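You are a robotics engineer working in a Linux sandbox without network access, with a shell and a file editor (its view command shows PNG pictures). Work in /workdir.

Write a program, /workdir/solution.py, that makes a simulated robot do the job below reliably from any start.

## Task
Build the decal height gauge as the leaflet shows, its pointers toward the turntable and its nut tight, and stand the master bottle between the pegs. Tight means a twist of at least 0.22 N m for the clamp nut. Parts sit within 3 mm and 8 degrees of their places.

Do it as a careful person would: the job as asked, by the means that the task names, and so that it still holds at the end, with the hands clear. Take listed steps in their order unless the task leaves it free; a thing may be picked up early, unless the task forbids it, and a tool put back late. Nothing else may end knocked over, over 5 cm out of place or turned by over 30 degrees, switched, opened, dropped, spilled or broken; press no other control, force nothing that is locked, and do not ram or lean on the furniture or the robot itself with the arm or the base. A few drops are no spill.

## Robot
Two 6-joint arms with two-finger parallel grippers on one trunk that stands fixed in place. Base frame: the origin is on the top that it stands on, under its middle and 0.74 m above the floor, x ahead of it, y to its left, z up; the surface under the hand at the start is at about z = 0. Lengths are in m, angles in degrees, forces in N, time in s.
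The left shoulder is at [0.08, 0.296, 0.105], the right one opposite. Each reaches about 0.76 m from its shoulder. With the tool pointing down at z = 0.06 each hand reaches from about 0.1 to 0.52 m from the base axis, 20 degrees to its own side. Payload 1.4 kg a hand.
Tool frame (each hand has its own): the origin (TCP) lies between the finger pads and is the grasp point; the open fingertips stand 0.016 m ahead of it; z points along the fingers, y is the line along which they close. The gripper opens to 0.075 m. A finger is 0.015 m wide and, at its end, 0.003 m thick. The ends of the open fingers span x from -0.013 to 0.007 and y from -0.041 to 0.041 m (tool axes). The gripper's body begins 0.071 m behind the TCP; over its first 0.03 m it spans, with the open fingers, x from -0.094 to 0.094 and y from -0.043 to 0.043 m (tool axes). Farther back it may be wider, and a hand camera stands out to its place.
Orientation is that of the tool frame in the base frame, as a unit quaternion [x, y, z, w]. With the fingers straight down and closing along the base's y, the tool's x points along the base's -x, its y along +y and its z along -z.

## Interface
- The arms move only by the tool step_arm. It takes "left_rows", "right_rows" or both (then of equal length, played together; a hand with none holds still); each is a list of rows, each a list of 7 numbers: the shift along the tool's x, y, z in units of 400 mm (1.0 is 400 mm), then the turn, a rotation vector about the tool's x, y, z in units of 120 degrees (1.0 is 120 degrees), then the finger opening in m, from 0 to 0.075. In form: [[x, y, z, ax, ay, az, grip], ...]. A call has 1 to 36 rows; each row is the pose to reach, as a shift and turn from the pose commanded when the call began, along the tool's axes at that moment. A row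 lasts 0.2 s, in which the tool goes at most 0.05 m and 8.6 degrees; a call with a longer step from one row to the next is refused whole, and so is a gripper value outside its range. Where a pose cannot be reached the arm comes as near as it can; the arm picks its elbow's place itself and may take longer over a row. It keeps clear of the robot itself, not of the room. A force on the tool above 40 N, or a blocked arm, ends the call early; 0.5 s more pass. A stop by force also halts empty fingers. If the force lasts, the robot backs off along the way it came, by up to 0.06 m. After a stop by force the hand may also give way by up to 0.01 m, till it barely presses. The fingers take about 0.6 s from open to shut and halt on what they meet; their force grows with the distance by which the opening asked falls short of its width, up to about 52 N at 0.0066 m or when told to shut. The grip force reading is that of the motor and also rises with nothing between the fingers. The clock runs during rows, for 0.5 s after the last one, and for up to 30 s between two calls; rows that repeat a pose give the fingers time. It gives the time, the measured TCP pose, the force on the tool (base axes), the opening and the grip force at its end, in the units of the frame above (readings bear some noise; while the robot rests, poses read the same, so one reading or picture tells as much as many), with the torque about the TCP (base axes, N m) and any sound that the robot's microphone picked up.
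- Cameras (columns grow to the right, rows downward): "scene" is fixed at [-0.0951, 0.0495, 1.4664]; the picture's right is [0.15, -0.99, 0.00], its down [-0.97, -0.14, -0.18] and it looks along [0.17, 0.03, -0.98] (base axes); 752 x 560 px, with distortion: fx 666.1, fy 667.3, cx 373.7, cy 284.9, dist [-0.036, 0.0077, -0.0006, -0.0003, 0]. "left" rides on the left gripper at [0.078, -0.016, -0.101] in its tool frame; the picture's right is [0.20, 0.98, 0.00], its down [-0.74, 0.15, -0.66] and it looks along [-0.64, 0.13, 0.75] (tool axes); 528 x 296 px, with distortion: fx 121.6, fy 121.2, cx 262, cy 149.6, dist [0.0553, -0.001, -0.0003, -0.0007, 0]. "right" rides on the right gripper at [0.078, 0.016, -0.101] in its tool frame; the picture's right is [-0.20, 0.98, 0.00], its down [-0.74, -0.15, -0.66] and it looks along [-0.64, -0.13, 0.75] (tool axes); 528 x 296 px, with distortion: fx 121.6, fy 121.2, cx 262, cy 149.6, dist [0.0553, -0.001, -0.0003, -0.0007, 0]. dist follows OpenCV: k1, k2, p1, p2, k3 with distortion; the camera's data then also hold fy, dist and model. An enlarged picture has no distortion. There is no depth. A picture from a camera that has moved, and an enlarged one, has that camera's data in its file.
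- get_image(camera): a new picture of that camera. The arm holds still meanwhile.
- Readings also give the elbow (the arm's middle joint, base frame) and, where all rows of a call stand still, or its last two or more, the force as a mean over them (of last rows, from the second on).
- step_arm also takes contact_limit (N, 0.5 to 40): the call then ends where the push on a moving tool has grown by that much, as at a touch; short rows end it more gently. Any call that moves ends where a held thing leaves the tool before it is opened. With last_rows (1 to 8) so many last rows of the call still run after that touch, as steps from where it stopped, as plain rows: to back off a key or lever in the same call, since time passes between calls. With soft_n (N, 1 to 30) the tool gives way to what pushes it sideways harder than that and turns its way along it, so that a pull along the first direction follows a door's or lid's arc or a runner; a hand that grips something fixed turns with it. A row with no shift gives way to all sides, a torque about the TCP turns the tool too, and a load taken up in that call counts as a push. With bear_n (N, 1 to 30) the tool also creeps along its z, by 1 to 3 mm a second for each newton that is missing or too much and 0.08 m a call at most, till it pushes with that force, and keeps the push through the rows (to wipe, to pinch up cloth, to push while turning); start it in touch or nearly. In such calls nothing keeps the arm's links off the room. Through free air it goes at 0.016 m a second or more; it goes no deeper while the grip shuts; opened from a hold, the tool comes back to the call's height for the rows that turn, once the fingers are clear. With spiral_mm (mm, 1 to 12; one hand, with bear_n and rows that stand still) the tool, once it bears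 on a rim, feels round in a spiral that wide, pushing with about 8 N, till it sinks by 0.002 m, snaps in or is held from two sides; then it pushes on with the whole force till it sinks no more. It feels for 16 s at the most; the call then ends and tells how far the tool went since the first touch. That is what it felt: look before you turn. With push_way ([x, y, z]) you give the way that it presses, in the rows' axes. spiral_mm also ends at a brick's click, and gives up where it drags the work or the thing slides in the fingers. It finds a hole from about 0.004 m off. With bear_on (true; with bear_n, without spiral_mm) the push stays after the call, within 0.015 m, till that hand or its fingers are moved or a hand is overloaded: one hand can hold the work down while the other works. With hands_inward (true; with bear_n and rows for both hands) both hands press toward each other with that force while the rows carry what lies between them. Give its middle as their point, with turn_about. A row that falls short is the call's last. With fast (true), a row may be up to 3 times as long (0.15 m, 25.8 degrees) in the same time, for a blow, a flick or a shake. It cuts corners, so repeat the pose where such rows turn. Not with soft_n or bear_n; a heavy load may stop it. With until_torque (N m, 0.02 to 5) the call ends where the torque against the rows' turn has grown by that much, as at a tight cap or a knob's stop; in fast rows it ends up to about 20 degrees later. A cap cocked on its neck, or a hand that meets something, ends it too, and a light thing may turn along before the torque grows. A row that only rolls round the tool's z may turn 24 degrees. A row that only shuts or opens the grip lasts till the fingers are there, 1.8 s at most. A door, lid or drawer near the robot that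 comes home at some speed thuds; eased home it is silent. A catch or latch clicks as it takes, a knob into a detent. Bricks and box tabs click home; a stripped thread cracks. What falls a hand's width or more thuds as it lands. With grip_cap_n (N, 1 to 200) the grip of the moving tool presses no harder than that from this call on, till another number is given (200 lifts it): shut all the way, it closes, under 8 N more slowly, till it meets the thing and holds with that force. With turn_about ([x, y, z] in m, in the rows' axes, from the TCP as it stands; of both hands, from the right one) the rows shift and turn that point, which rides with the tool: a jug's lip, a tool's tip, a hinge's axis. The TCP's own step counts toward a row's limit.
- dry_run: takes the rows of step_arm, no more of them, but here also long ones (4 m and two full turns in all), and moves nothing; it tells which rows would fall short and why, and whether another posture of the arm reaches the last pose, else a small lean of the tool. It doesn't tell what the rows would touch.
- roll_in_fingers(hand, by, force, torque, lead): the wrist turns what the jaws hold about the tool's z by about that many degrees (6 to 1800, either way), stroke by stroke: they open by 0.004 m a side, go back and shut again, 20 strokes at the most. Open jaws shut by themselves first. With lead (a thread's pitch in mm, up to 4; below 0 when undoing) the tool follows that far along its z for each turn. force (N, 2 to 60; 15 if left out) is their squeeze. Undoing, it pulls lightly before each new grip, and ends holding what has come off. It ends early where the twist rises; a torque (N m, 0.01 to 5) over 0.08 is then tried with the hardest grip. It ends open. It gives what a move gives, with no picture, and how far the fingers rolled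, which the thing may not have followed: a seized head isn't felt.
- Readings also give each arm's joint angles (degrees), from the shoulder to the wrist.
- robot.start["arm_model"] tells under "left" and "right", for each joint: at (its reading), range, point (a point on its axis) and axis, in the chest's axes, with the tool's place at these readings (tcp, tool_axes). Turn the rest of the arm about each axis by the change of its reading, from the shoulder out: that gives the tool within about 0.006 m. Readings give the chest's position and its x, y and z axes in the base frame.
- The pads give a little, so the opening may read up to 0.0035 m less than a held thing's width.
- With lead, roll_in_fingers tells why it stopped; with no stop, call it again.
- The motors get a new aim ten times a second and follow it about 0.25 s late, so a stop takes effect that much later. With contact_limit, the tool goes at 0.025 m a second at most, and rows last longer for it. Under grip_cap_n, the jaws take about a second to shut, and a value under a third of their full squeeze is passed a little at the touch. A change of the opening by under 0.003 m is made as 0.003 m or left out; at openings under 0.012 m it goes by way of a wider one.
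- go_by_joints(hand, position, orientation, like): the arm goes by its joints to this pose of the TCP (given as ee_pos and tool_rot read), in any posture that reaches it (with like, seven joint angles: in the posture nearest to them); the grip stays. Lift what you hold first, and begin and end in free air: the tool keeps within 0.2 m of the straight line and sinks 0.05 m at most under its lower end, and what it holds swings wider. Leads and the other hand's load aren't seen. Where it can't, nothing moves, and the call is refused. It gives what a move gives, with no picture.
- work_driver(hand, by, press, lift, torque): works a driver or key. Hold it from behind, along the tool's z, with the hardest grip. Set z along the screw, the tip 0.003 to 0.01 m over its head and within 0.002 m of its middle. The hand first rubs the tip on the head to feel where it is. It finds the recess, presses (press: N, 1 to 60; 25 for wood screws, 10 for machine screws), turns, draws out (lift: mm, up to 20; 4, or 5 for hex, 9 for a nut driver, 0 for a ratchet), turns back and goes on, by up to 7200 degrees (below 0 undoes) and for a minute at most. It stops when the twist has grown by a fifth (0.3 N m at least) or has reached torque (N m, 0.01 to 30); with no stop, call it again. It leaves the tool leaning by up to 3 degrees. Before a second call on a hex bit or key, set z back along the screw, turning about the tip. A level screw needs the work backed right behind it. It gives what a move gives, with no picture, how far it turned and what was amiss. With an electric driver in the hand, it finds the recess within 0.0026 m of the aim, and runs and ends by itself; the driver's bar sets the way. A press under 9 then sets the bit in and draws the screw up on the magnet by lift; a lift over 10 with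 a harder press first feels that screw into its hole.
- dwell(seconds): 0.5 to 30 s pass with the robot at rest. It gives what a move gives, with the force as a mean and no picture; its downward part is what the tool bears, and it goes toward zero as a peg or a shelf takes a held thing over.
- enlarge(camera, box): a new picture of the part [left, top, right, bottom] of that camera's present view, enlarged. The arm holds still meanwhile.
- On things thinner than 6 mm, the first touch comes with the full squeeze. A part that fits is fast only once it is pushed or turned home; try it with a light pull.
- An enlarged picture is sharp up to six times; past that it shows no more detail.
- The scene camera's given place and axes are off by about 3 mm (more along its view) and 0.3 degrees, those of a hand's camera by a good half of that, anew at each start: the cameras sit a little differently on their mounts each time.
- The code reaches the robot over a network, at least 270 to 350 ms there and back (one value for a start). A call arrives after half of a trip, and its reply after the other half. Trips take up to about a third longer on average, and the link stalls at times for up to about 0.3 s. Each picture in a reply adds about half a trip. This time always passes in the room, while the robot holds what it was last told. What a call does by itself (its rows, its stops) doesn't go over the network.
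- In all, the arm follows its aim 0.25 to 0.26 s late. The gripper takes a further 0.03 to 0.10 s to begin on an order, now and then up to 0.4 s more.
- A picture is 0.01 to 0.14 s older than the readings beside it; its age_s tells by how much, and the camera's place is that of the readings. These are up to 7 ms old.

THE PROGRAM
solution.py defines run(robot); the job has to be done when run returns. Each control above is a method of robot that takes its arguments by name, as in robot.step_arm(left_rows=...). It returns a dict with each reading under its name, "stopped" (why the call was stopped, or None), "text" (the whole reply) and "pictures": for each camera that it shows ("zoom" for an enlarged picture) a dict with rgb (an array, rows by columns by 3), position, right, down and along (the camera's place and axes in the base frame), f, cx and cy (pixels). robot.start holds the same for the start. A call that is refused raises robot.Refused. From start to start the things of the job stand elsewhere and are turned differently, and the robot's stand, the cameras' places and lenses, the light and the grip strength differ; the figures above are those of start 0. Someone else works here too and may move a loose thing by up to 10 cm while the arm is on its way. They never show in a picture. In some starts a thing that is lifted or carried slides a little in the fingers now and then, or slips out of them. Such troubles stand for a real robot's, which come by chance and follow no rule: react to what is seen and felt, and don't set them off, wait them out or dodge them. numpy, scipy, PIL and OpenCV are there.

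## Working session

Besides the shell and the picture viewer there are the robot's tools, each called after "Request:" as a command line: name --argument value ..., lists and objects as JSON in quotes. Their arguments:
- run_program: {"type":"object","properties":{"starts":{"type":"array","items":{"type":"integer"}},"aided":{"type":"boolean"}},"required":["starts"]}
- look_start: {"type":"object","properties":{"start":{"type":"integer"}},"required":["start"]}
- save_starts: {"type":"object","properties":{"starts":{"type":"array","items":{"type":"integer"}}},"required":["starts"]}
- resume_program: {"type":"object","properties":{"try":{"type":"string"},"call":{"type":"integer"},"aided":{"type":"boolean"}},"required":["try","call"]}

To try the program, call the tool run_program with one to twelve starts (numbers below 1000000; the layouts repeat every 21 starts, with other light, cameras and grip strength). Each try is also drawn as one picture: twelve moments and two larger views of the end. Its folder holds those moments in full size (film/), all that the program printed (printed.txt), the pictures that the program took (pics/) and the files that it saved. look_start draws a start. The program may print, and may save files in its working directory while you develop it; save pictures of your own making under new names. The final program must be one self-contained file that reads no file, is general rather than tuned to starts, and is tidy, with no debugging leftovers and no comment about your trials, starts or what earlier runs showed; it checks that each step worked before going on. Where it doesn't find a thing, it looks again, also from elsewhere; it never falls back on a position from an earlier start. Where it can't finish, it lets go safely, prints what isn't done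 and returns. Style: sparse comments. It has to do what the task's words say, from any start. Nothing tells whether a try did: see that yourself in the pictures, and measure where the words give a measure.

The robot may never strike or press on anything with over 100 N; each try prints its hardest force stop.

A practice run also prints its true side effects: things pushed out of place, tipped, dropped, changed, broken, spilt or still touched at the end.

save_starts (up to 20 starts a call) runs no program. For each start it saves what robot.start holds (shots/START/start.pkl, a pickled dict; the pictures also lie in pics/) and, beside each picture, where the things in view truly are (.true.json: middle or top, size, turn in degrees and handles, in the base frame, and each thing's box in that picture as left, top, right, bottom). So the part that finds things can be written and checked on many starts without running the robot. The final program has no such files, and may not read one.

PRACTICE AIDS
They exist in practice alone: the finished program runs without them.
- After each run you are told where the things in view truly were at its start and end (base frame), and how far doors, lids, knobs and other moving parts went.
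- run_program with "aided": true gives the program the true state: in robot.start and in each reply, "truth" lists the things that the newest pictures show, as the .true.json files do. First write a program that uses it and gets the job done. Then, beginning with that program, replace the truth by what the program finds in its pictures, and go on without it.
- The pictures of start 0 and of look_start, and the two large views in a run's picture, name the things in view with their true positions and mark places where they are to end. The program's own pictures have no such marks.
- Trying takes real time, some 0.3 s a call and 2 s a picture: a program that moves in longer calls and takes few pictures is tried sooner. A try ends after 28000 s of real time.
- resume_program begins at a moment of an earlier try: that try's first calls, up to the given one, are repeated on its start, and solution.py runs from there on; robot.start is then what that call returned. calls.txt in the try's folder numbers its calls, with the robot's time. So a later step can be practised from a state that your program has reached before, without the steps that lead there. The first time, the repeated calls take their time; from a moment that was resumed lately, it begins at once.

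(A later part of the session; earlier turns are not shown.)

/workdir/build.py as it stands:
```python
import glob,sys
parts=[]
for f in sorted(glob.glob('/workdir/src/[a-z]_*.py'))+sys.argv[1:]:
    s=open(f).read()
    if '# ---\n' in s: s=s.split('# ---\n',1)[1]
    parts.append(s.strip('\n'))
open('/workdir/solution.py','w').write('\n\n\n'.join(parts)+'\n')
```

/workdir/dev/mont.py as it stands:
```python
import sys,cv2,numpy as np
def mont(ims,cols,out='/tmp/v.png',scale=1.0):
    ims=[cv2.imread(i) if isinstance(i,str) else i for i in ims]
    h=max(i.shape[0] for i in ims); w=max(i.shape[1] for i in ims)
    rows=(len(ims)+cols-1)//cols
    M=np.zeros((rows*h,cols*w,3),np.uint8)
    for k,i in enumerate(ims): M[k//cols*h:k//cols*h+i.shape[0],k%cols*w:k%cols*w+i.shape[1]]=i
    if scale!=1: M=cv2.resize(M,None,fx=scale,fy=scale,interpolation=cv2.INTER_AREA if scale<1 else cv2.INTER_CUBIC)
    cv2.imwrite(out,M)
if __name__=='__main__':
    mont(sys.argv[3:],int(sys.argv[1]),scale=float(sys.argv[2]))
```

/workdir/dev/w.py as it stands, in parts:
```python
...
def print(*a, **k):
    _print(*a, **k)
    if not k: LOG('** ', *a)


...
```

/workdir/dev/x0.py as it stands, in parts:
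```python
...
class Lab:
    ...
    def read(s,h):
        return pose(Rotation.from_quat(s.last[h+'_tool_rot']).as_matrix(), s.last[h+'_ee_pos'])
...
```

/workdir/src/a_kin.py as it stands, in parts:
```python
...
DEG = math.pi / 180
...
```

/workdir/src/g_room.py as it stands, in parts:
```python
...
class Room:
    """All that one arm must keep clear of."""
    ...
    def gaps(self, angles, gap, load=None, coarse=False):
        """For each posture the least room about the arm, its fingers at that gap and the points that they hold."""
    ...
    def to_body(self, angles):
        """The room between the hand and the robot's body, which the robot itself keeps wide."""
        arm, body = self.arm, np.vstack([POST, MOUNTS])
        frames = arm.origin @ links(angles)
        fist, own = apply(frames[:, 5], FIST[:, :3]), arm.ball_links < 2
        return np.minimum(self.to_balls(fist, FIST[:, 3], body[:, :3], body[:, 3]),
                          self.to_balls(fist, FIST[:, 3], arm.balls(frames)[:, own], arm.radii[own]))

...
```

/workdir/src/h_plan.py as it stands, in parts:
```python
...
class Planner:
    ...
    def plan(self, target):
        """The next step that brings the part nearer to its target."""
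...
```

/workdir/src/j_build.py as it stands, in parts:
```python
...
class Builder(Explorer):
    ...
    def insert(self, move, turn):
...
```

```bash
cd /workdir; cat src/i_job.py src/k_nut.py
```

```text
from h_plan import *
# ---
LARGEST_FIRST = ['plate', 'leaflet', 'bottle', 'rack', 'holder', *STACK[1::2], *STACK[::2], 'bush', 'cross', 'nut',
                 'bearing', 'washer', *PEGS, 'column']


class Explorer(Sight):
    """Moves the arms about to see things."""

    def __init__(self, robot):
        super().__init__(robot, Arm)
        self.arms[0].other, self.arms[1].other = self.arms[::-1]

    def missing(self):
        return [self.things[name] for name in LARGEST_FIRST if not self.things[name].known]

    def room(self, arm):
        """An arm's room; whatever has not been found may stand anywhere."""
        return Room(self, arm, max((thing.kind.height for thing in self.missing() if thing.name != 'holder'), default=0))

    def travel(self, arm, angles, grip=None):
        gap = arm.gap if grip is None else max(arm.gap, grip)
        corners = self.room(arm).path(arm.angles, angles, gap) if arm.leeway(angles) > -DEG else None
        if corners is None:
            raise Trouble(f'no free way for the {arm.hand} arm')
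        if not arm.follow([np.linspace(a, b, 25) for a, b in zip(corners, corners[1:])], grip):
            raise Trouble(f'the {arm.hand} arm was stopped on its way')
        if not arm.sure:
            arm.take_aim()

    def raise_hand(self, arm, height):
        """Takes a hand straight up, leaning it only as far as its wrist needs to."""
        T, side, lean, path = links(arm.aim)[5], turns(2, arm.aim[0])[:, 1], 0.0, [arm.aim]
        for z in np.linspace(T[2, 3], max(T[2, 3], height - arm.origin[2, 3]), 11)[1:]:
            while lean < 1.5:
                q = solve_joints(pose(rot(-lean * side) @ T[:3, :3], (*T[:2, 3], z)))
                if q[3] < max(84 * DEG, arm.aim[3] + 1e-3):
                    path.append(q)
                    break
                lean += 0.5 * DEG
        arm.play(paced(np.array(path), 0.7))
        arm.take_aim()

    def bench_cells(self):
        cells = apply(self.plate.pose, ground(BENCH.mean(0), (BENCH[1] - BENCH[0]) / 2 - 0.015, 0.03, 0.015).reshape(-1, 3))
        reach = np.array([norm(cells - arm.origin[:3, 3]) for arm in self.arms]).min(0)
        cells = cells[(reach < 0.75) & (reach > 0.11) & (norm(cells) > 0.06)]
        for thing in self.known():
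            if thing.name in ('leaflet', 'bottle'):
                cells = cells[clearance(cells, thing.pose, thing.kind.solids) > 0.005]
        return cells

    def in_sight(self, view, points):
        X = apply(inv(view.camera.pose), points)
        seen = view.shows(X) & (norm(X) < 1.7 * MM * view.f * (1 if view.camera is self.scene else 0.9))
        screens = self.screens(view)
        screens.radii = screens.radii + 0.012
        seen[seen] = ~screens.hide(X[seen])
        return seen

    def viewpoint(self, room, points, hand_worth):
        """Free postures that leave most of the points open to the scene camera, or show them to the hand's."""
        arm, eye = room.arm, self.scene.pose[:3, 3]
        tries = self.dice.uniform(*np.array([(-110, -28, -45, 15, -35, -100), (110, 30, 30, 82, 35, 100)]) * DEG, (500, 6))
        if not hand_worth:
            tries[:, 4:] = 0
        tries = tries[room.gaps(tries, OPEN, None, True) > 0.028][:120]
        frames = arm.root.pose @ links(tries)
        X, big = points - eye, arm.radii > 0.018
        fixed = Screens([(thing.kind.shape, shift(*-eye) @ thing.pose) for thing in self.known() if thing.kind.height > 0.1],
                        room.balls[:, :3] - eye, room.balls[:, 3])
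        clear, worth = ~fixed.hide(X), []
        for F, balls, angles in zip(frames, arm.balls(frames), tries):
            gain = 1.0 * (clear & ~Screens.crossed(X, balls[big] - eye, arm.radii[big] + 0.02).any(1))
            Y = apply(inv(F[5] @ arm.camera.local), points)
            behind_hand = (np.abs(Y[:, 0]) < 0.7 * Y[:, 2]) & (Y[:, 1] > 0)
            shown = (np.abs(Y[:, :2]) < Y[:, 2:] * [1.4, 0.85]).all(1) & (norm(Y) < 0.5) & ~behind_hand
            crowding = max(0.0, 0.3 - F[5, 1, 3] * arm.side) + max(0.0, 0.25 - norm(F[5, :3, 3] - self.plate.middle))
            worth.append(np.maximum(gain, hand_worth * shown).mean() - 0.02 * abs(angles[0]) - crowding * (not hand_worth))
        return tries[np.argsort(worth)[::-1][:4]]

    def go_to_any(self, arm, postures):
        for angles in postures:
            try:
                self.travel(arm, angles)
                return True
            except Trouble:
                continue
        return False

    def inspect(self, camera, lying):
        view = self.panorama(camera)
        self.track_all(view)
        if camera.bench is None:
            self.learn_bench(view)
        for thing in self.missing() if camera.bench is not None else ():
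            if self.plate.known or thing is self.plate:
                strict = not self.things['leaflet'].known and thing.kind.colour in ('white', 'steel')
                if not strict:
                    self.find(view, thing, lying)
        return view

    def get_ready(self):
        """Finds the plate, and with it the bench, while the hands come up to where nothing stands."""
        self.inspect(self.scene, 0)
        for arm in self.arms:
            if not self.plate.known:
                self.inspect(arm.camera, 0)
            self.raise_hand(arm, 0.31)
        self.inspect(self.scene, 0)
        for swing, roll in itertools.product((0, 35, -35), (100, 0, -100)):
            for arm in self.arms:
                if not self.plate.known:
                    posture = np.array([swing * arm.side, -22, -10, 80, 0, roll * arm.side]) * DEG
                    arm.follow([np.linspace(arm.angles, posture, 20)])
                    self.inspect(arm.camera, 0)
            if not self.plate.known:
                self.inspect(self.scene, 0)
        if not self.plate.known:
            raise Defeat('the base plate is nowhere to be seen')

    def calibrate(self):
        """Shows the known things to each hand's camera, as the arms stand some degrees off their readings."""
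        for turn in range(2):
            for arm in self.arms:
                points = [thing.middle for thing in self.known()] + list(apply(self.plate.pose, self.plate.kind.shape.skin[::16]))
                self.go_to_any(arm, self.viewpoint(self.room(arm), np.array(points), 10.0))
                self.inspect(arm.camera, 0)
                self.park(arm)

    def survey(self, wanted):
        """Looks from ever new places until the wanted things are found."""
        cells = self.bench_cells()
        unseen = np.ones(len(cells), bool)
        for turn in range(7):
            if all(thing.known for thing in wanted):
                break
            if unseen.mean() < 0.02:
                unseen[:] = True
            for arm in self.arms:
                self.go_to_any(arm, self.viewpoint(self.room(arm), cells[unseen], 0.5 if turn < 2 else 2.0))
            for camera in (self.scene, *(arm.camera for arm in self.arms)):
                if self.missing():
                    view = self.inspect(camera, 0.62 if turn < 1 else 0.52)
                    unseen &= ~self.in_sight(view, cells) | (turn > 1 and camera is self.scene)

    def park(self, arm, postures=()):
        """Takes an arm out of the scene camera's way and out of that of the other arm in these postures."""
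        room = self.room(arm)
        for angles in postures:
            if np.isfinite(angles).all():
                room.balls = np.vstack([room.balls, arm.other.hull(arm.other.root.pose @ links(angles))])
        clear = room.gaps(arm.angles[None], OPEN, None, True)[0] > 0.02
        if arm.parked and clear:
            return
        points = [thing.middle + [0, 0, 0.03] for thing in self.known() if thing.name in ORDER and not thing.placed]
        points += list(apply(self.plate.pose, [(x, 0, z) for x in (-0.07, 0.04) for z in (0.04, 0.1, 0.16, 0.22)]))
        arm.parked = self.go_to_any(arm, self.viewpoint(room, np.array(points), 0))
        if len(postures) and not (arm.parked or clear):
            raise Trouble(f'the {arm.hand} arm cannot get out of the way')

    def glance(self, camera, point, radius):
        """A picture of all within the radius of a point."""
        X = apply(inv(camera.pose), point)
        zoom = camera.size[1] / camera.focal[1] / 2 * max(X[2], 0) ** 2 / norm(X) / radius
        return self.photo(camera, camera.box(point, np.clip(zoom, 1.25, 6)))

    def look(self, arm, focus, point, radius):
        view = self.glance(arm.camera, point, radius)
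        if not arm.load:
            self.track_fingers(view, arm)
        return self.track_all(view, focus)

    def look_for(self, thing, near):
        """Searches about a place for a thing that is not where it was."""
        thing.known, point = False, np.array([*near[:2], 0.02])
        for camera in (self.scene, *(arm.camera for arm in self.arms)):
            X = apply(inv(camera.pose), point)
            if camera is self.scene or norm(X) < min(0.45, 1.6 * X[2]):
                view = self.glance(camera, point, 0.13 + thing.kind.shape.radius)
                self.track_all(view)
                if camera.bench is None:
                    self.learn_bench(view)
                if camera.bench is not None and self.find(view, thing, 0.6, near[:2], 0.14):
                    return

    def catch_up(self):
        """Finds the things again that the last pictures have missed; tells whether any had moved."""
        missed = [(thing, thing.middle) for thing in self.known() if thing.misses]
        for thing, place in missed:
            self.look_for(thing, place)
        return any(not thing.known or norm(thing.middle - place) > 0.008 for thing, place in missed)
from j_build import *
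# ---
TWIST = 0.42  # N m beyond the joints' friction; well over what counts as tight.
NUT_GAP = 0.052


class Fitter(Builder):
    """Screws the nut down. The wrist cannot stand upright that high, so the whole hand swings about the stud."""

    def widest_swing(self, nut):
        """The arm, its grasp and the turns about the stud, clockwise, of the longest free stroke."""
        yaws, swings = np.arange(360, -360, -6) * DEG, []
        for arm in self.arms:
            room = Room(self, arm, alone=True)
            for (hold, tilt), tool in grasps(nut.kind, np.eye(4)).items():
                angles = arm.solve(self.home.at(0.01) @ spin(yaws) @ tool)
                free = (arm.leeway(angles) > 5 * DEG) & (np.abs(angles[:, 4]) < 60 * DEG) & (0 < tilt < 55 * DEG)
                if free.any():
                    free[free] = room.gaps(angles[free], NUT_GAP, None, True) > 0.003
                steps = np.flatnonzero(free)
                stroke = max(np.split(steps, np.flatnonzero(np.diff(steps) > 1) + 1), key=len)
                if len(stroke) > 7:
                    swings.append((len(stroke) - 15 * norm(nut.middle - arm.origin[:3, 3]) - 3 * tilt, arm, tool, yaws[stroke]))
        if not swings:
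            raise Trouble('no hand can turn the nut')
        return max(swings, key=lambda swing: swing[0])[1:]

    @staticmethod
    def twist_on(arm):
        """The clockwise torque about the stud that the motors read."""
        force, torque = (np.array(arm.reply[arm.hand + key]) for key in ('_force', '_ft_torque'))
        return torque[2] - np.cross(arm.pose[:3, :3] @ PAD, force)[2]

    def tighten(self):
        nut, heights, idle = self.things['nut'], [], []
        arm, tool, yaws = self.widest_swing(nut)

        def poses(yaw, above=0.0):
            return self.home.at(self.home.height_of(nut.pose) + above) @ spin(yaw) @ tool @ inv(arm.fingers.local)

        def turned():
            return middle + wrap(yaw_of(inv(self.home.at(0) @ spin(middle)) @ arm.fingers.pose @ inv(tool)))

        def swing(to, grip, press=0.0, **options):
            shares = np.linspace(0, 1, int(abs(to - turned()) / (6.2 * DEG)) + 2)
            return arm.sweep(arm.solve(poses(turned() + (to - turned()) * shares, -press * shares)), grip, **options)

        def measure():
            nut.loosen(spread((0.1, 0.1, 0.7), (0.3, 0.3, 0)))
            if self.look(arm, [nut], nut.middle - [0, 0, 0.005], 0.03)[0]:
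                heights.append(self.home.height_of(nut.pose))

        def inch_on():
            """Turns on in small steps; True once the twist is reached."""
            friction = np.clip(np.median(idle), 0.08, 0.25) if idle else 0.15
            for yaw in np.arange(turned() - 4 * DEG, yaws[-1], -4 * DEG):
                arm.play(arm.aims_for(arm.solve(poses(np.full(2, yaw)))))
                if self.twist_on(arm) > friction + TWIST:
                    return True
            return False

        middle, arm.span = yaws.mean(), nut.kind.grips[0].width
        self.park(arm.other, arm.solve(poses(yaws[::3], 0.02)))
        self.travel(arm, arm.solve(poses(middle, 0.025)), NUT_GAP)
        self.look(arm, [nut], nut.middle, 0.05)
        arm.exit = poses(middle, 0.025)
        arm.glide(poses(middle))
        for stroke in range(20 + int(4 * math.pi * THREAD / 0.00125 / np.ptp(yaws))):
            swing(yaws[0], NUT_GAP)
            measure()
            stalled = len(heights) > 3 and heights[-4] - heights[-1] < 0.3 * MM
            free = swing(yaws[-1], 0.0, 0.005 if stalled else 0.002, until_torque=0.25)
            if not arm.holds:
                raise Trouble('the fingers missed the nut')
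            if free:
                idle.append(self.twist_on(arm))
            elif inch_on():
                if self.home.height_of(nut.pose) < 1.5 * MM:
                    break
                swing(yaws[0], 0.0)
        else:
            raise Trouble('the nut does not come tight')
        twist = self.twist_on(arm)
        # Tightening drags the column and its pointers to the end of their play; this brings them back.
        swing(turned() + 4.5 * DEG, 0.0)
        arm.set_grip(NUT_GAP)
        swing(middle, NUT_GAP)
        self.leave(arm)
        self.tight = True
        print(f'nut tightened; the motors read {twist:.2f} N m')

    def clamp(self):
        for attempt in range(3):
            try:
                return self.tighten()
            except Trouble as trouble:
                print(trouble)
                for arm in self.arms:
                    if arm.exit is not None:
                        arm.set_grip(NUT_GAP)
                        self.leave(arm)
        raise Defeat('the nut could not be tightened')

    def build(self):
        if not self.plate.known:
            self.get_ready()
            self.calibrate()
            self.survey([self.things[name] for name in ORDER + ['leaflet']])
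        for name in ORDER:
            if name == 'bottle' and not self.tight:
                self.clamp()
            if not self.things[name].placed:
                self.fit_part(self.things[name])

    def stand_back(self):
        for arm in self.arms:
            try:
                self.leave(arm)
                if arm.load:
                    self.put_down(arm)
            except Trouble as trouble:
                print(trouble)
            if not arm.load and self.plate.known:
                self.park(arm)


def run(robot):
    fitter = Fitter(robot)
    try:
        fitter.build()
    except (Trouble, Defeat, robot.Refused) as trouble:
        print(trouble)
    fitter.stand_back()
    undone = [name for name in ORDER if not fitter.things[name].placed] + ['tightening the nut'] * (not fitter.tight)
    print('not done: ' + ', '.join(undone) if undone else 'done')
```

```bash
cd /workdir; cat src/j_build.py
```

```text
from i_job import *
# ---
STUD_TOP, SQUARE_TOP = 0.206, 0.179  # Above the column's foot.
THREAD = 0.007  # Where the nut meets the thread, above its home.
HOVER = 0.004


class Builder(Explorer):
    """Takes the parts to their seats."""

    def __init__(self, robot):
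        super().__init__(robot)
        plate, cross, column, spindle = self.plate, self.things['cross'], self.things['column'], shift(SPINDLE * MM)
        self.seats = {'bush': Station(spindle @ shift(z=0.012), plate, 0.022),
                      'bearing': Station(spindle @ shift(z=0.012), plate, 0.022),
                      'cross': Station(spindle @ shift(z=0.023) @ spin(45 * DEG), plate, 0.011),
                      'column': Station(shift(SOCKET * MM, 0, 0.013), plate, 0.019),
                      'bottle': Station(shift(z=0.014), cross, 0.016)}
        for name, turn in zip(PEGS, QUARTERS):
            self.seats[name] = Station(turn @ shift(PEG_CIRCLE * MM, 0, 0.003), cross, 0.011)
        z = 0.024
        for name in STACK + ['washer']:
            self.seats[name] = Station(shift(z=z), column, STUD_TOP - z, True)
            z += KINDS[name].height
        self.home, self.tight = Station(shift(z=z), column), False
        self.seats['nut'] = Station(shift(z=z + THREAD), column, STUD_TOP - z - THREAD, True)

    @staticmethod
    def tool_for(arm, T):
        """The pose of the tool that brings what it holds to T."""
        return T @ inv(arm.load.pose) @ arm.pose

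    def jostle(self, station):
        """The cross turns and rocks at a touch, and the column has play in its socket."""
        cross, seat = self.things['cross'], self.seats['cross'].local
        if station.parent is cross:
            level = shift(*(cross.local - seat)[:2, 3]) @ seat @ spin(yaw_of(inv(seat) @ cross.local))
            cross.attach(self.plate, level, spread((0.25, 0.25, 0.15), (0.2, 0.2, 3)))
        if station.threaded:
            station.parent.loosen(spread(0, (0.3, 0.3, 0.7)))

    def still_there(self, arm, thing, spot):
        """Looks from a hand that has come over a part whether its plan for that spot still holds."""
        was = thing.pose
        seen = [self.look(arm, [thing], spot, radius)[0] for radius in (0.1, 0.02 + min(thing.kind.shape.radius, 0.04))]
        if not any(seen):
            thing.refuted.append(thing.middle)
            thing.misses = 1
        return not self.catch_up() and any(seen) and norm(apply(thing.pose @ inv(was), spot) - spot) < 0.012

    @staticmethod
    def take_hold(arm, thing, stance):
        """Closed jaws centre a part and square it up; they leave how far in it sits and its pitch as they were."""
        felt = inv(arm.fingers.pose) @ thing.pose @ stance.tool
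        off, pitch = (apply(felt, PAD) - PAD) * [1, 0, 1], rotvec(felt[:3, :3])[1]
        doubt = 1 + 6 * norm(rotvec(stance.slant[:3, :3]))
        thing.attach(arm.fingers, shift(*PAD + off) @ spin(pitch, 1) @ shift(*-PAD) @ inv(stance.tool),
                     spread((0.8 * doubt, 0.2, 0.8 * doubt), (0.4, doubt, 0.4)), PAD)
        thing.play, arm.load, arm.payload = spread((4, 0.3, 4), (1, 6, 1)), thing, thing.kind.weight

    def pick(self, thing, move):
        """Takes a part up; False if it turns out to be elsewhere."""
        arm, stance = move.arm, move.pick

        def grasp(height=0.0):
            return shift(z=height) @ thing.pose @ stance.tool @ stance.slant @ inv(arm.fingers.local)

        self.travel(arm, arm.solve(grasp(stance.rise)), stance.opening)
        if not self.still_there(arm, thing, apply(grasp(), PAD)):
            return False
        ahead, arm.exit, arm.span = grasp()[:3, 2] * [1, 1, 0], grasp(stance.rise), move.grip.width
        back = shift(*ahead / (norm(ahead) + 1e-9) * max(move.grip.ahead, -0.004))
        if max(norm((T - back @ arm.exit)[:2, 3]) for T in (arm.pose, arm.aimed_pose)) > 2.5 * MM:
            arm.glide(back @ arm.exit)
        arm.glide(back @ grasp(HOVER))
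        self.look(arm, [thing], apply(grasp(), PAD), 0.012 + min(thing.kind.shape.radius, 0.04))
        for attempt, allowed in enumerate((1.4, 1.8, 2.5, 4.5)):
            done = arm.glide(grasp(), 0.012, free=attempt > 0)
            miss = inv(grasp() @ shift(*PAD)) @ arm.pose @ shift(*PAD)
            if done and norm(miss[:3, 3]) < allowed * MM and norm(rotvec(miss[:3, :3])) < 2 * DEG:
                break
        else:
            raise Trouble(f'the hand met something beside the {thing.name}')
        before = arm.pose
        arm.set_grip(0.0)
        if not arm.holds:
            arm.set_grip(stance.opening)
            thing.loosen(thing.play)
            raise Trouble(f'the fingers did not close on the {thing.name}')
        self.take_hold(arm, thing, stance)
        if not arm.glide(shift(z=stance.rise) @ before, 0.04) or not arm.holds:
            raise Trouble(f'the {thing.name} did not come up')
        arm.exit = None
        return True

    def draw_near(self, thing, pull):
        """Pulls a part that no hand can grip where it is."""
        arm = pull.arm

        def tool(height, way=0.0):
            return shift(*thing.pose[:3, 3] + way + height * EZ) @ pull.tool @ inv(arm.fingers.local)

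        self.travel(arm, arm.solve(tool(0.025)), 0.0)
        if not self.still_there(arm, thing, thing.middle):
            return
        arm.exit = tool(0.025)
        for attempt in range(2):
            arm.glide(tool(0.009))
            self.look(arm, [thing], thing.middle, 0.04)
        arm.glide(tool(-MM), 0.012, free=False)
        arm.glide(tool(-MM, pull.way), 0.025, free=False)
        gone = (arm.pose - tool(0.0))[:3, 3] * [1, 1, 0]
        arm.exit = tool(0.025, gone)
        self.settle(thing, shift(*gone) @ thing.pose, 30)
        self.leave(arm)
        self.look_for(thing, thing.middle)

    def line_up(self, arm, station, turn):
        """Brings the held part right over the mouth of its station."""
        thing, height = arm.load, station.depth + HOVER
        focus = [thing] + [station.parent] * (station.parent not in (None, self.plate))
        for attempt in range(6):
            foot = station.at(height)[:3, 3]
            size = min(thing.kind.shape.radius, 0.045) + 0.014 + 0.15 * (thing.kind.height > 0.1)
            middle = foot + [0, 0, 0.3 * thing.kind.height * (thing.kind.height > 0.1)]
            self.look(arm, focus, middle, 0.11 if attempt == 0 else size)
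            if thing.kind.height > 0.1 and station.parent:
                self.look(arm, focus, foot, 0.04 + thing.kind.shape.high[0])
            miss = inv(station.at(height) @ turn) @ thing.pose
            off, askew = norm(miss[:3, 3] * [1, 1, 0.3]), norm(rotvec(miss[:3, :3]))
            if attempt and off < (1.3 + 2 * (station.parent is None)) * MM and askew < 1.5 * DEG:
                return
            if not arm.glide(self.tool_for(arm, station.at(height) @ turn), 0.035) or not arm.holds:
                raise Trouble(f'the {thing.name} could not be lined up')

    def sink(self, arm, station, turn, height):
        """Lowers the held part to a height over its seat, working it about if it catches; tells whether it got there."""
        thing = arm.load
        for radius in (0, 2 * MM, 3.5 * MM):
            if radius:
                lightly = station.at(max(height, station.height_of(thing.pose) - 3 * MM)) @ turn
                circle = [twist([radius * math.cos(a), radius * math.sin(a), 0, 0, 0, 20 * radius * math.sin(2 * a)])
                          for a in np.arange(24) * math.pi / 10]
                arm.slide(arm.solve(self.tool_for(arm, lightly @ np.array(circle))), calm=0)
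            done = arm.glide(self.tool_for(arm, station.at(height) @ turn), 0.03, free=False)
            self.jostle(station)
            if not arm.holds:
                raise Trouble(f'the {thing.name} left the fingers')
            if not done or station.height_of(thing.pose) < max(height + 2.5 * MM, (4 if station.parent else 10) * MM):
                return done
        return False

    def insert(self, move, turn):
        arm, station = move.arm, move.station
        end = move.place.short or -MM
        mouths = [station.depth, station.depth - STUD_TOP + SQUARE_TOP][:1 + station.threaded]
        for attempt in range(3):
            self.line_up(arm, station, turn)
            if all(self.sink(arm, station, turn, height) for height in [h - 0.006 for h in mouths if h - 0.008 > end] + [end]):
                return
            arm.glide(shift(z=station.depth + HOVER - station.height_of(arm.load.pose)) @ arm.pose, 0.03, free=False)
        raise Trouble(f'the {arm.load.name} does not go home')

    def square_cross(self, arm):
        """Turns the cross back to its bearing by the peg that a hand still holds in it."""
        cross, seat = self.things['cross'], self.seats['cross'].at(0)
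        for attempt in range(2):
            seen = self.look(arm, [cross], cross.middle, 0.065)[0]
            error = yaw_of(inv(seat) @ cross.pose)
            if not seen or abs(error) < 2.2 * DEG:
                return
            arm.glide(seat @ spin(-error) @ inv(seat) @ arm.aimed_pose, 0.01, free=False)
            cross.attach(self.plate, cross.local @ spin(-error), spread((0.3, 0.3, 0.15), (0.2, 0.2, 2)))

    def release(self, move, turn):
        arm, station, thing = move.arm, move.station, move.arm.load
        T = thing.pose
        arm.set_grip(move.place.opening)
        arm.load, arm.payload = None, 0.0
        if station.parent:
            self.put_on(thing, station, station.local)
        else:
            self.settle(thing, shift(*(T - station.local @ turn)[:2, 3]) @ station.local @ turn, 2)

    @staticmethod
    def put_on(thing, station, local):
        turnable = bool(thing.kind.folds)
        thing.attach(station.parent, local, spread((0.5, 0.5, 2), (0.7, 0.7, 1.2 * turnable)))
        thing.known, thing.misses, thing.play = True, 0, spread((1, 1, 6), (3, 3, 5 * turnable))

    def leave(self, arm):
        """Takes a hand straight back to where it left the free air."""
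        if arm.exit is not None:
            way_out, arm.exit = arm.exit, None
            arm.glide(way_out, free=False) if arm.load else arm.follow([arm.line(way_out, 12)], pace=0.4)

    def check_seat(self, arm, thing, seen=()):
        """Looks whether a part that was let go at its seat sits there; else, how far it got."""
        station, turnable = self.seats[thing.name], bool(thing.kind.folds)
        size = min(thing.kind.shape.radius, 0.05) + 0.02
        self.jostle(station)
        if not any([*seen, *self.look(arm, [thing], station.at(0.01)[:3, 3], size)]):
            self.look_along(arm, thing, station)
        height = station.height_of(thing.pose)
        if height > 3 * MM or norm((inv(station.at(0)) @ thing.pose)[:2, 2]) > 6 * DEG:
            raise Trouble(f'the {thing.name} is not on its seat')
        thing.attach(station.parent, shift(z=-height * (thing.name != 'nut')) @ thing.local,
                     spread((0.3, 0.3, 0.15), (0.2, 0.2, 0.8 * turnable)))
        thing.placed, thing.play = True, spread(0.3, (0.5, 0.5, 4 * turnable))

    def look_along(self, arm, thing, station):
        """Searches the whole way onto a station for a part that may have stuck there."""
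        rest = shift(z=-station.height_of(thing.pose)) @ thing.pose
        view = self.glance(arm.camera, station.at(station.depth / 2)[:3, 3], 0.03 + station.depth / 2 + thing.kind.height)
        thing.known = False
        self.track_all(view)
        screens = self.screens(view, thing)
        best = max((self.judge(view, thing, shift(z=z) @ rest, screens, True) for z in np.arange(0, station.depth + 0.004, 0.004)),
                   key=lambda sighting: sighting.score)
        if best.score < 0.4:
            self.settle(thing, rest, 30)
            thing.misses = 1
            raise Trouble(f'the {thing.name} is not at its seat')
        self.put_on(thing, station, inv(station.parent.pose) @ best.pose @ twist(best.fit.motion))

    def place(self, move):
        arm, station, thing = move.arm, move.station, move.arm.load
        turn = move.place.tool @ inv(move.pick.tool)
        aside = self.plate.pose[:3, 0] * 0.02 * (station is self.seats['bottle'])
        self.travel(arm, arm.solve(self.tool_for(arm, shift(*aside) @ station.at(move.place.rise) @ turn)))
        try:
            self.insert(move, turn)
            if thing.name in PEGS and station.parent:
                self.square_cross(arm)
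        finally:
            arm.exit = shift(z=move.place.rise - station.height_of(thing.pose)) @ arm.pose
        self.release(move, turn)
        seen = self.look(arm, [thing], station.at(0.01)[:3, 3], min(thing.kind.shape.radius, 0.05) + 0.02)
        self.leave(arm)
        if station.parent:
            self.check_seat(arm, thing, seen)

    def put_down(self, arm):
        """Puts what a hand holds on a free place of the bench."""
        thing, room, moves = arm.load, self.room(arm), []
        key, held = (grip(arm.span / MM, 0), 0), Stance(0.0, inv(thing.local))
        for rest in thing.kind.rests:
            stations = free_stations(self, room, thing, rest)
            for station, places in zip(stations, stances(room, thing.kind, stations, {key: held.tool})):
                move = best_move(arm, {key: held}, places, station)
                moves.append(move._replace(cost=move.cost + 5 * (not stands(rest))))
        if cheapest(moves).cost == math.inf:
            raise Trouble(f'no place to put the {thing.name} down')
        self.place(cheapest(moves))

    def regain(self, arm):
        """After a mishap: gets the hand free and finds out what became of the part that it held."""
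        thing = arm.load
        if thing is None or arm.holds:
            return self.leave(arm)
        station, T = self.seats[thing.name], thing.pose
        arm.load, arm.payload = None, 0.0
        arm.set_grip(arm.span + 2 * SPARE)
        self.settle(thing, T, 30)
        thing.misses = 1
        self.leave(arm)
        if (station.parent.placed or station.parent is self.plate) and norm((T - station.at(0))[:2, 3]) < 0.008:
            self.put_on(thing, station, station.local)
            self.check_seat(arm, thing)

    def find_again(self, thing):
        """Makes sure that a part, and all that stands tall and loose, is where it is believed to be."""
        self.catch_up()
        for other in self.known():
            if other is thing or other.name in ('bottle', 'column') and not other.placed:
                self.track_all(self.glance(self.scene, other.middle, 0.2))
        self.catch_up()
        self.survey([other for other in self.missing() if other is thing or other.kind.height > 0.03])
        thing.refuted = thing.refuted if thing.known else []
        self.survey([thing])
        if not thing.known:
            raise Defeat(f'the {thing.name} is nowhere to be seen')

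    def source_of(self, thing):
        T, seat = thing.pose, self.seats[thing.name]
        if thing.parent:
            return Station(T, None, max(seat.depth - seat.height_of(T), 0.0), seat.threaded)
        depths = [fixture.kind.height - T[2, 3] for fixture in map(self.things.get, ('rack', 'holder'))
                  if fixture.known and clearance(T[:3, 3] + MM * EZ, fixture.pose, fixture.kind.solids) < 0]
        return Station(T, None, max(depths, default=0.0))

    def next_step(self, thing):
        """The part to handle next for the sake of this one, and how: itself, or one that is in its way."""
        source, seat = self.source_of(thing), self.seats[thing.name]
        step = Planner(self, thing, source).plan(seat)
        near = [other for other in self.known() if other.name in ORDER and other.parent is None and other is not thing
                and min(norm((other.middle - T[:3, 3])[:2]) for T in (thing.pose, seat.at(0))) < 0.08 + 1.2 * other.kind.height]
        near.sort(key=lambda other: -other.kind.height)
        for count, other in enumerate(near if step.cost > 12 else (), 1):
            if Planner(self, thing, source, near[:count]).plan(seat).cost < step.cost - 5:
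                aside = Planner(self, other, self.source_of(other)).move_aside()
                if aside.cost < 10:
                    return other, aside
        if step.cost == math.inf:
            raise Trouble(f'no hand can take the {thing.name} to its seat')
        return thing, step

    def advance(self, thing):
        self.find_again(thing)
        part, step = self.next_step(thing)
        arm, pulls = step.arm, isinstance(step, Pull)
        postures = [step.angles] if pulls else np.linspace(step.pick.angles, step.place.angles, 4)
        self.park(arm.other, postures)
        arm.shunned.append(postures[0])
        if pulls:
            return self.draw_near(part, step)
        if self.pick(part, step):
            arm.shunned[-1] = postures[-1]
            self.place(step)
        arm.shunned.pop()

    def fit_part(self, thing):
        mishap = False
        for arm in self.arms:
            arm.shunned = []
        for attempt in range(16):
            try:
                for arm in self.arms if mishap else ():
                    self.regain(arm)
                    if arm.load:
                        self.put_down(arm)
                mishap = False
                if not thing.placed:
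                    self.advance(thing)
            except Trouble as trouble:
                print(trouble)
                mishap = True
            if thing.placed:
                return
        raise Defeat(f'the {thing.name} could not be fitted')
```

```bash
cd /workdir; cat /tmp/ed.py; cat dev/plan.py; cat dev/lg.sh; sed -i '/self.last = dict(n=len(patches.X)/d' src/e_sight.py; grep -n "self.last" src/*.py; ls runs | tail -20
```

```text
def ed(p, *pairs):
    p='/workdir/src/'+p if '/' not in p else p
    s=open(p).read()
    for a,b in zip(pairs[::2],pairs[1::2]):
        assert s.count(a)==1,(p,s.count(a),a)
        s=s.replace(a,b)
    open(p,'w').write(s)
from t import *

def world(s):
    W=Builder(types.SimpleNamespace(start=start(s))); l=load(s); V=views_of(W,l); w=stitch(V[:9]); W.learn_bench(w); P=plate_of(s)
    W.find(w,W.plate,0)
    if W.plate.known: P=W.plate.pose
    tr=truth(s); tr.update(plate=P,rack=P@shift(0.3055,-0.085),holder=P@shift(-0.15,-0.125))
    for n,T in tr.items(): W.settle(W.things[n],T,1)
    for t in W.missing(): W.find(w,t,0)
    if not W.things['leaflet'].known: W.settle(W.things['leaflet'],P@shift(-0.15,-0.235),1)
    for a in W.arms: a.aim=a.q.copy()
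    return W
def put(a,q): a.q=q-a.offsets(q,0); a.aim=a.q.copy(); a.lean*=0
if __name__=='__main__':
  for s in [int(a) for a in sys.argv[1:]] or LAY:
    W=world(s); out=[]; t0=time.time(); absent=W.missing(); W.missing=lambda:[]
    W.travel=lambda a,q,grip=None: put(a,q)
    for a in W.arms: W.park(a)
    home=[a.angles for a in W.arms]
    for n in ORDER:
        t=W.things[n]; goal=W.seats[n]; txt=n[:3] if n not in STACK else n[0]+n.split()[1][0]
        for k in range(6 if t.known else 0):
            t1=time.time()
            try: p,m=W.next_step(t)
            except Trouble as e: txt+=f':FAIL({time.time()-t1:.0f}s)'; break
            a=m.arm; q0=a.angles; slow=f'({time.time()-t1:.0f}s)'*(time.time()-t1>5)
            if isinstance(m,Pull):
                p1=Room(W,a).path(q0,a.solve(shift(*p.pose[:3,3]+0.025*EZ)@m.tool),0)
                txt+=f':PULL{a.hand[0]}{norm(m.way)*1000:.0f}c{m.cost:.0f}'+('' if p1 else 'P1')+slow; W.settle(p,shift(*m.way)@p.pose,1); continue
            q1=a.solve(shift(z=m.pick.rise)@p.pose@m.pick.tool@m.pick.slant); q2=a.solve(shift(z=m.place.rise)@m.station.at(0)@m.place.tool)
            tilt=math.acos(np.clip(-(p.pose@m.pick.tool)[2,2],-1,1))/DEG; sl=norm(rotvec(m.pick.slant[:3,:3]))/DEG
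            p1=Room(W,a).path(q0,q1,m.pick.opening); put(a,q1); p.attach(a.fingers,inv(m.pick.tool),np.zeros(6)); a.load=p
            p2=Room(W,a).path(q1,q2,m.grip.width); a.load=None; W.settle(p,m.station.at(0),1); put(a,q0)
            txt+=':'+(f'[{p.name}]' if p is not t else '')+f'{a.hand[0]}{tilt:.0f}'+'A'*m.grip.awkward+(f'S{sl:.0f}' if sl else '')+(f'c{m.cost:.0f}' if m.cost>6 else '')+(f's{m.place.short*1000:.0f}' if m.place.short else '')+('' if p1 else 'P1')+('' if p2 else 'P2')+slow
            if m.station is goal: break
        W.put_on(t,goal,goal.local); t.placed=True; out.append(txt)
    print(s,' '.join(out),f'{time.time()-t0:.0f}s',flush=True)
#!/bin/bash
# lg.sh run from to
awk -v a=${2:-0} -v b=${3:-99999} '$1+0>=a && $1+0<=b' runs/$1*/log.txt | sed -E 's/ +/ /g; s/ [0-9.]+s$//; s/ fing \[.*\]//; s/ droop \[[^]]*\]//; s/\[ /[/g; s/ \]/]/g; s/^ ?([0-9]+) [0-9.]+ /\1 /' | cut -c1-${4:-170}
019_start13
020_start13
020_start34
021_start13
022_start13
023_start13
024_start13
025_start0
025_start1
025_start3
025_start7
026_start13
027_start10
027_start11
027_start18
027_start2
027_start3
027_start5
027_start6
027_start8
```

```bash
cd /workdir; python build.py; cd dev; sed -n 1,30p t.py | cut -c1-200; (OMP_NUM_THREADS=1 timeout 560 python plan.py 0 1 2 3 4 5 6 7 8 9 > /tmp/p1.txt 2>&1 &) ; OMP_NUM_THREADS=1 timeout 560 python plan.py 10 11 12 13 14 16 18 19 20 36 38 > /tmp/p2.txt 2>&1; sleep 5; cat /tmp/p1.txt /tmp/p2.txt
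```

```text
import sys,pickle,glob,json,time,types
sys.path.insert(0,'/workdir/src'); sys.path.insert(0,'/workdir/dev')
from mont import mont
import importlib
_last=sorted(glob.glob('/workdir/src/[a-z]_*.py'))[-1].split('/')[-1][:-3]
globals().update({k:v for k,v in vars(importlib.import_module(_last)).items() if not k.startswith('__')})
np.set_printoptions(precision=2,suppress=True,linewidth=190)
LAY=list(range(15))+[36,16,38,18,19,20]
def load(s): return pickle.load(open(f'/workdir/runs/{"009" if s<=10 else "010"}_start{s}/log.pkl','rb'))
def start(s): return pickle.load(open(f'/workdir/shots/{s}/start.pkl','rb'))
KN={'bronze bush':'bush','thrust bearing':'bearing','turntable cross':'cross','centring peg':'peg','square column':'column','thick washer':'washer'}
def truth(s):
    out=[]
    for f in sorted(glob.glob(f'/workdir/shots/{s}/pics/*.true.json')):
        for t in json.load(open(f))['things']:
            if not any(t['name']==u['name'] and np.allclose(t['centre'],u['centre'],atol=0.003) for u in out): out.append(t)
    res={}; n=0
    for t in out:
        k=KN.get(t['name'],t['name']); yaw=t['yaw']*DEG; p=np.array([*t['centre'][:2],t['foot_top_z'][0]]); T=None
        if 'pointer' in k: yaw+=np.pi; p[:2]-=0.0245*np.array([np.cos(yaw),np.sin(yaw)])
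        if k=='cross': yaw+=np.pi/4
        if k not in KINDS: continue
        T=pose(turns(2,yaw),p)
        if t['tilt']>30: T=shift(*p[:2],0)@spin(yaw)@KINDS[k].rests[1]
        if k=='peg': n+=1; k=f'peg {n}'
        res[k]=T
    return res
def plate_of(s):
    P={0:(0.297,0.178,90),5:(0.37,-0.005,180),8:(0.195,0.23,90),18:(0.188,-0.124,135)}
    for k in (1,9,13,14,36,38): P[k]=(0.295,0.23,90)
0 bus:l10 bea:l10 cro:l10 peg:l10 peg:l10 peg:l10 peg:l20 col:l42 ys:r47s83 yp:r47s67 gs:l35s65 gp:r47s27 os:l47 op:r47 ps:l35 pp:r47 was:l28 nut:l35 bot 7s
1 bus:l10 bea:l10 cro:l0 peg:l10 peg:l10 peg:l10 peg:l10 col:r54 ys:l35s98 yp:r47c6s67 gs:l47s50 gp:r47s27 os:l35s13 op:r47 ps:l45 pp:r47 was nut:l35 bot:l42 6s
2 bus:l20 bea:l10 cro:[bottle]l57:PULLl100c12:l45 peg:l54 peg:l47 peg:l42 peg:l35 col:r47 ys:r47s83 yp:l28Ac8s79 gs:l35s65 gp:l28Ac6s39 os:l54 op:l0:r45 ps:l28 pp:l28Ac7 was:l28 nut:l35 bot:l42 11s
3 bus:l42 bea:l20 cro:l42A peg:l54 peg:l42 peg:l35 peg:l35 col:l35 ys:r47s83 yp:r42c6s74 gs:l35s65 gp:l28Ac8s39 os:r54 op:l0:r47 ps:l28 pp:l28A was:l35 nut:l35 bot:l42 10s
4 bus:l47 bea:l10 cro:l10 peg:l54 peg:l47 peg:l42 peg:l35 col:l45 ys:r47s83 yp:l35Ac7s71 gs:l35s65 gp:l28Ac10s39 os:l35s13 op:l0:r47 ps:l28 pp:r0:r47 was:l35 nut:l35 bot:l54 11s
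5 bus:r10 bea:l10 cro:r10 peg:l54 peg:l54 peg:l10 peg:l10 col:r54 ys:r42s90 yp:PULLr65c12:l47S28c9s67 gs:r47s50 gp:PULLl100c13:l45Ac13:r47s27 os:l51 op:r12c8:r47 ps:r47 pp:r47Ac12:r47 was:l42 nut:l47 bot:l35 30s
6 bus:l20 bea:PULLl100c12:l47 cro:PULLl100c13:l42 peg:l54 peg:l47 peg:l42 peg:l28 col:r47 ys:l28s103 yp:l35Ac7s71 gs:l35s65 gp:l35Ac6s31 os:l35s13 op:l0:r47 ps:r47 pp:r47 was:l35P1 nut:l35 bot:l42 11s
7 bus:r47 bea:r10 cro:r10 peg:l20 peg:l28 peg:r28 peg:l35 col:r35 ys:r35c6s98 yp:r0c10:r35Ac7s71 gs:r35s65 gp:r35Ac6s31 os:r35s13 op:r0c7:r35A ps:r35 pp:r35A was nut bot:r47 8s
8 bus:l0 bea:l0 cro:l0 peg:l24 peg:l12 peg:l0 peg:l0 col:l3c6:r47 ys:l35s98 yp:r0c7:r47s67 gs:r47s50 gp:r47s27 os:r51 op:r10:r47 ps:l35 pp:r0:r47 was:l35 nut:l42 bot:r90P1 26s
10 bus:l47 bea:[bottle]l54:l47 cro:l35 peg:l61S33c8(6s) peg:l47 peg:l42 peg:l35 col:l9:r3 ys:r47s83 yp:l35Ac7s71 gs:l35s65 gp:l35As31 os:r51 op:l28A ps:r47 pp:l28A was:l28 nut:l35 bot:l51 19s
11 bus:r51c7 bea:l28 cro:r10 peg:l20 peg:l28 peg:r28 peg:l28 col:l78Ac6 ys:r35s98 yp:r35Ac7s71 gs:r35s65 gp:r35As31 os:r35s13 op:r0c7:r35A ps:r35 pp:r35A was:r35 nut:r35 bot 7s
12 bus:r10 bea:r10 cro:r10 peg:l20 peg:l28 peg:r35 peg:l28 col:l66 ys:r28s103 yp:r0c10:r35Ac7s71 gs:r35s65 gp:r35Ac6s31 os:r35s13 op:r0c7:r35A ps:r28 pp:r10c7:r35A was:r35 nut:r35 bot:r35 10s
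13 bus:l0 bea:l10 cro:l10 peg:l10 peg:l10 peg:l10 peg:l10 col:l35 ys:l35s98 yp:r47c6s67 gs:l35s65 gp:r47s27 os:l47 op:r47 ps:l35 pp:r47 was:l35 nut:l35 bot:l35 8s
14 bus:l10 bea:l35 cro:l10 peg:l10 peg:l10 peg:l20 peg:l20 col:l35 ys:l35s98 yp:r47s67 gs:l35s65 gp:r47s27 os:l47 op:r47 ps:r47c8 pp:l0c6:r47 was:l28 nut:l35 bot:l35 10s
16 bus:l28 bea:l28 cro:r10 peg:l20 peg:l28 peg:r28 peg:l28 col:r35 ys:r35s98 yp:r0c10:r35Ac7s71 gs:r35s65 gp:r0c9:r35As31 os:l57 op:r28A ps:r35 pp:r35A was:r28 nut:r35 bot:r42 8s
18 bus:r51 bea:r10 cro:l10 peg:r28 peg:r20 peg:l10 peg:l0 col:r35 ys:r35s98 yp:r35Ac7s71 gs:r35s65 gp:r10c6:l47s27 os:r47 op:r0:l47 ps:l45 pp:r10c6:l47 was:r35 nut bot:r35 19s
19 bus:r42 bea:r20 cro:l35 peg:l20 peg:l28 peg:l35 peg:l28 col:r45 ys:r35s98 yp:r24c11:r35Ac7s71 gs:r35s65 gp:r35Ac6s31 os:r35s13 op:r28A ps:r35 pp:r35A was:r35 nut:r35 bot:r35 9s
20 bus bea:l45 cro:l28 peg:l54 peg:l47 peg:l42 peg:[column]l45:l47 col:l35 ys:l35s98 yp:l35Ac7s71 gs:r47c6s50 gp:l35Ac6s31 os:r54 op:l0:r47 ps:l28 pp:l28A was:l28 nut:l35 bot:l45 9s
36 bus:l10 bea:l28 cro:l10 peg:l10 peg:l10 peg:l10 peg:l0 col:l35 ys:l35s98 yp:r0c10:r47c7s67 gs:r47s50 gp:r47s27 os:l47 op:r47 ps:l42 pp:r0c7:r47 was:l35 nut:l35 bot:l35 10s
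38 bus:l10 bea:l10 cro:l20 peg:l10 peg:l10 peg:l10 peg:l10 col:r61 ys:l35s98 yp:l35Ac8s71 gs:l35s65 gp:r47s27 os:l35s13 op:r47 ps:l35 pp:r47 was:l35 nut:l35 bot:l35 7s
```

```bash
cd /workdir; tail -2 /tmp/p1.txt | cut -c1-400; cd dev; OMP_NUM_THREADS=1 timeout 300 python plan.py 6 8 9
```

```text
8 bus:l0 bea:l0 cro:l0 peg:l24 peg:l12 peg:l0 peg:l0 col:l3c6:r47 ys:l35s98 yp:r0c7:r47s67 gs:r47s50 gp:r47s27 os:r51 op:r10:r47 ps:l35 pp:r0:r47 was:l35 nut:l42 bot:r90P1 26s
9 bus:l10 bea cro:l10 peg:l10 peg:l10 peg:l10 peg:l10 col:l35 ys:l35s98 yp:l35Ac8s71 gs:r47s50 gp:r45s30 os:l47 op:r47 ps:l35 pp:r47 was:r42 nut:l35 bot 5s
6 bus:l20 bea:PULLl100c12:l47 cro:PULLl100c13:l42 peg:l54 peg:l47 peg:l42 peg:l28 col:r47 ys:l28s103 yp:l35Ac7s71 gs:l35s65 gp:l35Ac6s31 os:l35s13 op:l0:r47 ps:r47 pp:r47 was:l35P1 nut:l35 bot:l42 10s
8 bus:l0 bea:l0 cro:l0 peg:l24 peg:l12 peg:l0 peg:l0 col:l3c6:r47 ys:l35s98 yp:r0c7:r47s67 gs:r47s50 gp:r47s27 os:r51 op:r10:r47 ps:l35 pp:r0:r47 was:l35 nut:l42 bot:r90P1 26s
9 bus:l10 bea cro:l10 peg:l10 peg:l10 peg:l10 peg:l10 col:l35 ys:l35s98 yp:l35Ac8s71 gs:r47s50 gp:r45s30 os:l47 op:r47 ps:l35 pp:r47 was:r42 nut:l35 bot 5s
```

```bash
cd /workdir/dev; cat > /tmp/p1dbg.py <<'E'
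import sys; sys.path.insert(0,'/workdir/dev')
import plan; from plan import *
_p=Room.path
def path(self,start,end,gap):
    t=time.time(); r=_p(self,start,end,gap)
    if r is None:
        print('NO', start/DEG,end/DEG, self.gaps(np.array([start,end]),gap,None,True)*1000, self.to_body(np.array([start,end]))*1000, time.time()-t)
        R=Room(W_[0],self.arm,alone=True); print(' alone', R.gaps(np.array([start,end]),gap,None,True)*1000, _p(R,start,end,gap) is not None)
    return r
Room.path=path
W_=[0]
_w=plan.world
def world(s): W_[0]=_w(s); return W_[0]
src=open('/workdir/dev/plan.py').read().split("if __name__=='__main__':")[1]
exec('if 1:'+src)
E
OMP_NUM_THREADS=1 python /tmp/p1dbg.py 6 8 | cut -c1-250
```

```text
NO [ 37.82  16.11 -36.76  56.87   0.     0.  ] [-71.27  46.84 -27.43  35.64   1.88  -2.68] [ 60.   -29.45] [163.02  74.14] 0.0048122406005859375
 alone [60.  15.2] True
6 bus:l20 bea:PULLl100c12:l47 cro:PULLl100c13:l42 peg:l54 peg:l47 peg:l42 peg:l28 col:r47 ys:l28s103 yp:l35Ac7s71 gs:l35s65 gp:l35Ac6s31 os:l35s13 op:l0:r47 ps:r47 pp:r47 was:l35P1 nut:l35 bot:l42 10s
NO [-19.52  28.23 -26.14  42.21   0.     0.  ] [ 65.29  38.58 -15.34 -23.27  -5.29  -0.  ] [32.65 -6.07] [201.27 172.82] 0.004488945007324219
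 alone [32.65 12.8 ] True
8 bus:l0 bea:l0 cro:l0 peg:l24 peg:l12 peg:l0 peg:l0 col:l3c6:r47 ys:l35s98 yp:r0c7:r47s67 gs:r47s50 gp:r47s27 os:r51 op:r10:r47 ps:l35 pp:r0:r47 was:l35 nut:l42 bot:r90P1 21s
```

```bash
cd /workdir; python build.py dev/w.py; rm -rf /tmp/src_028; cp -r src /tmp/src_028
```

```text
(no output)
```

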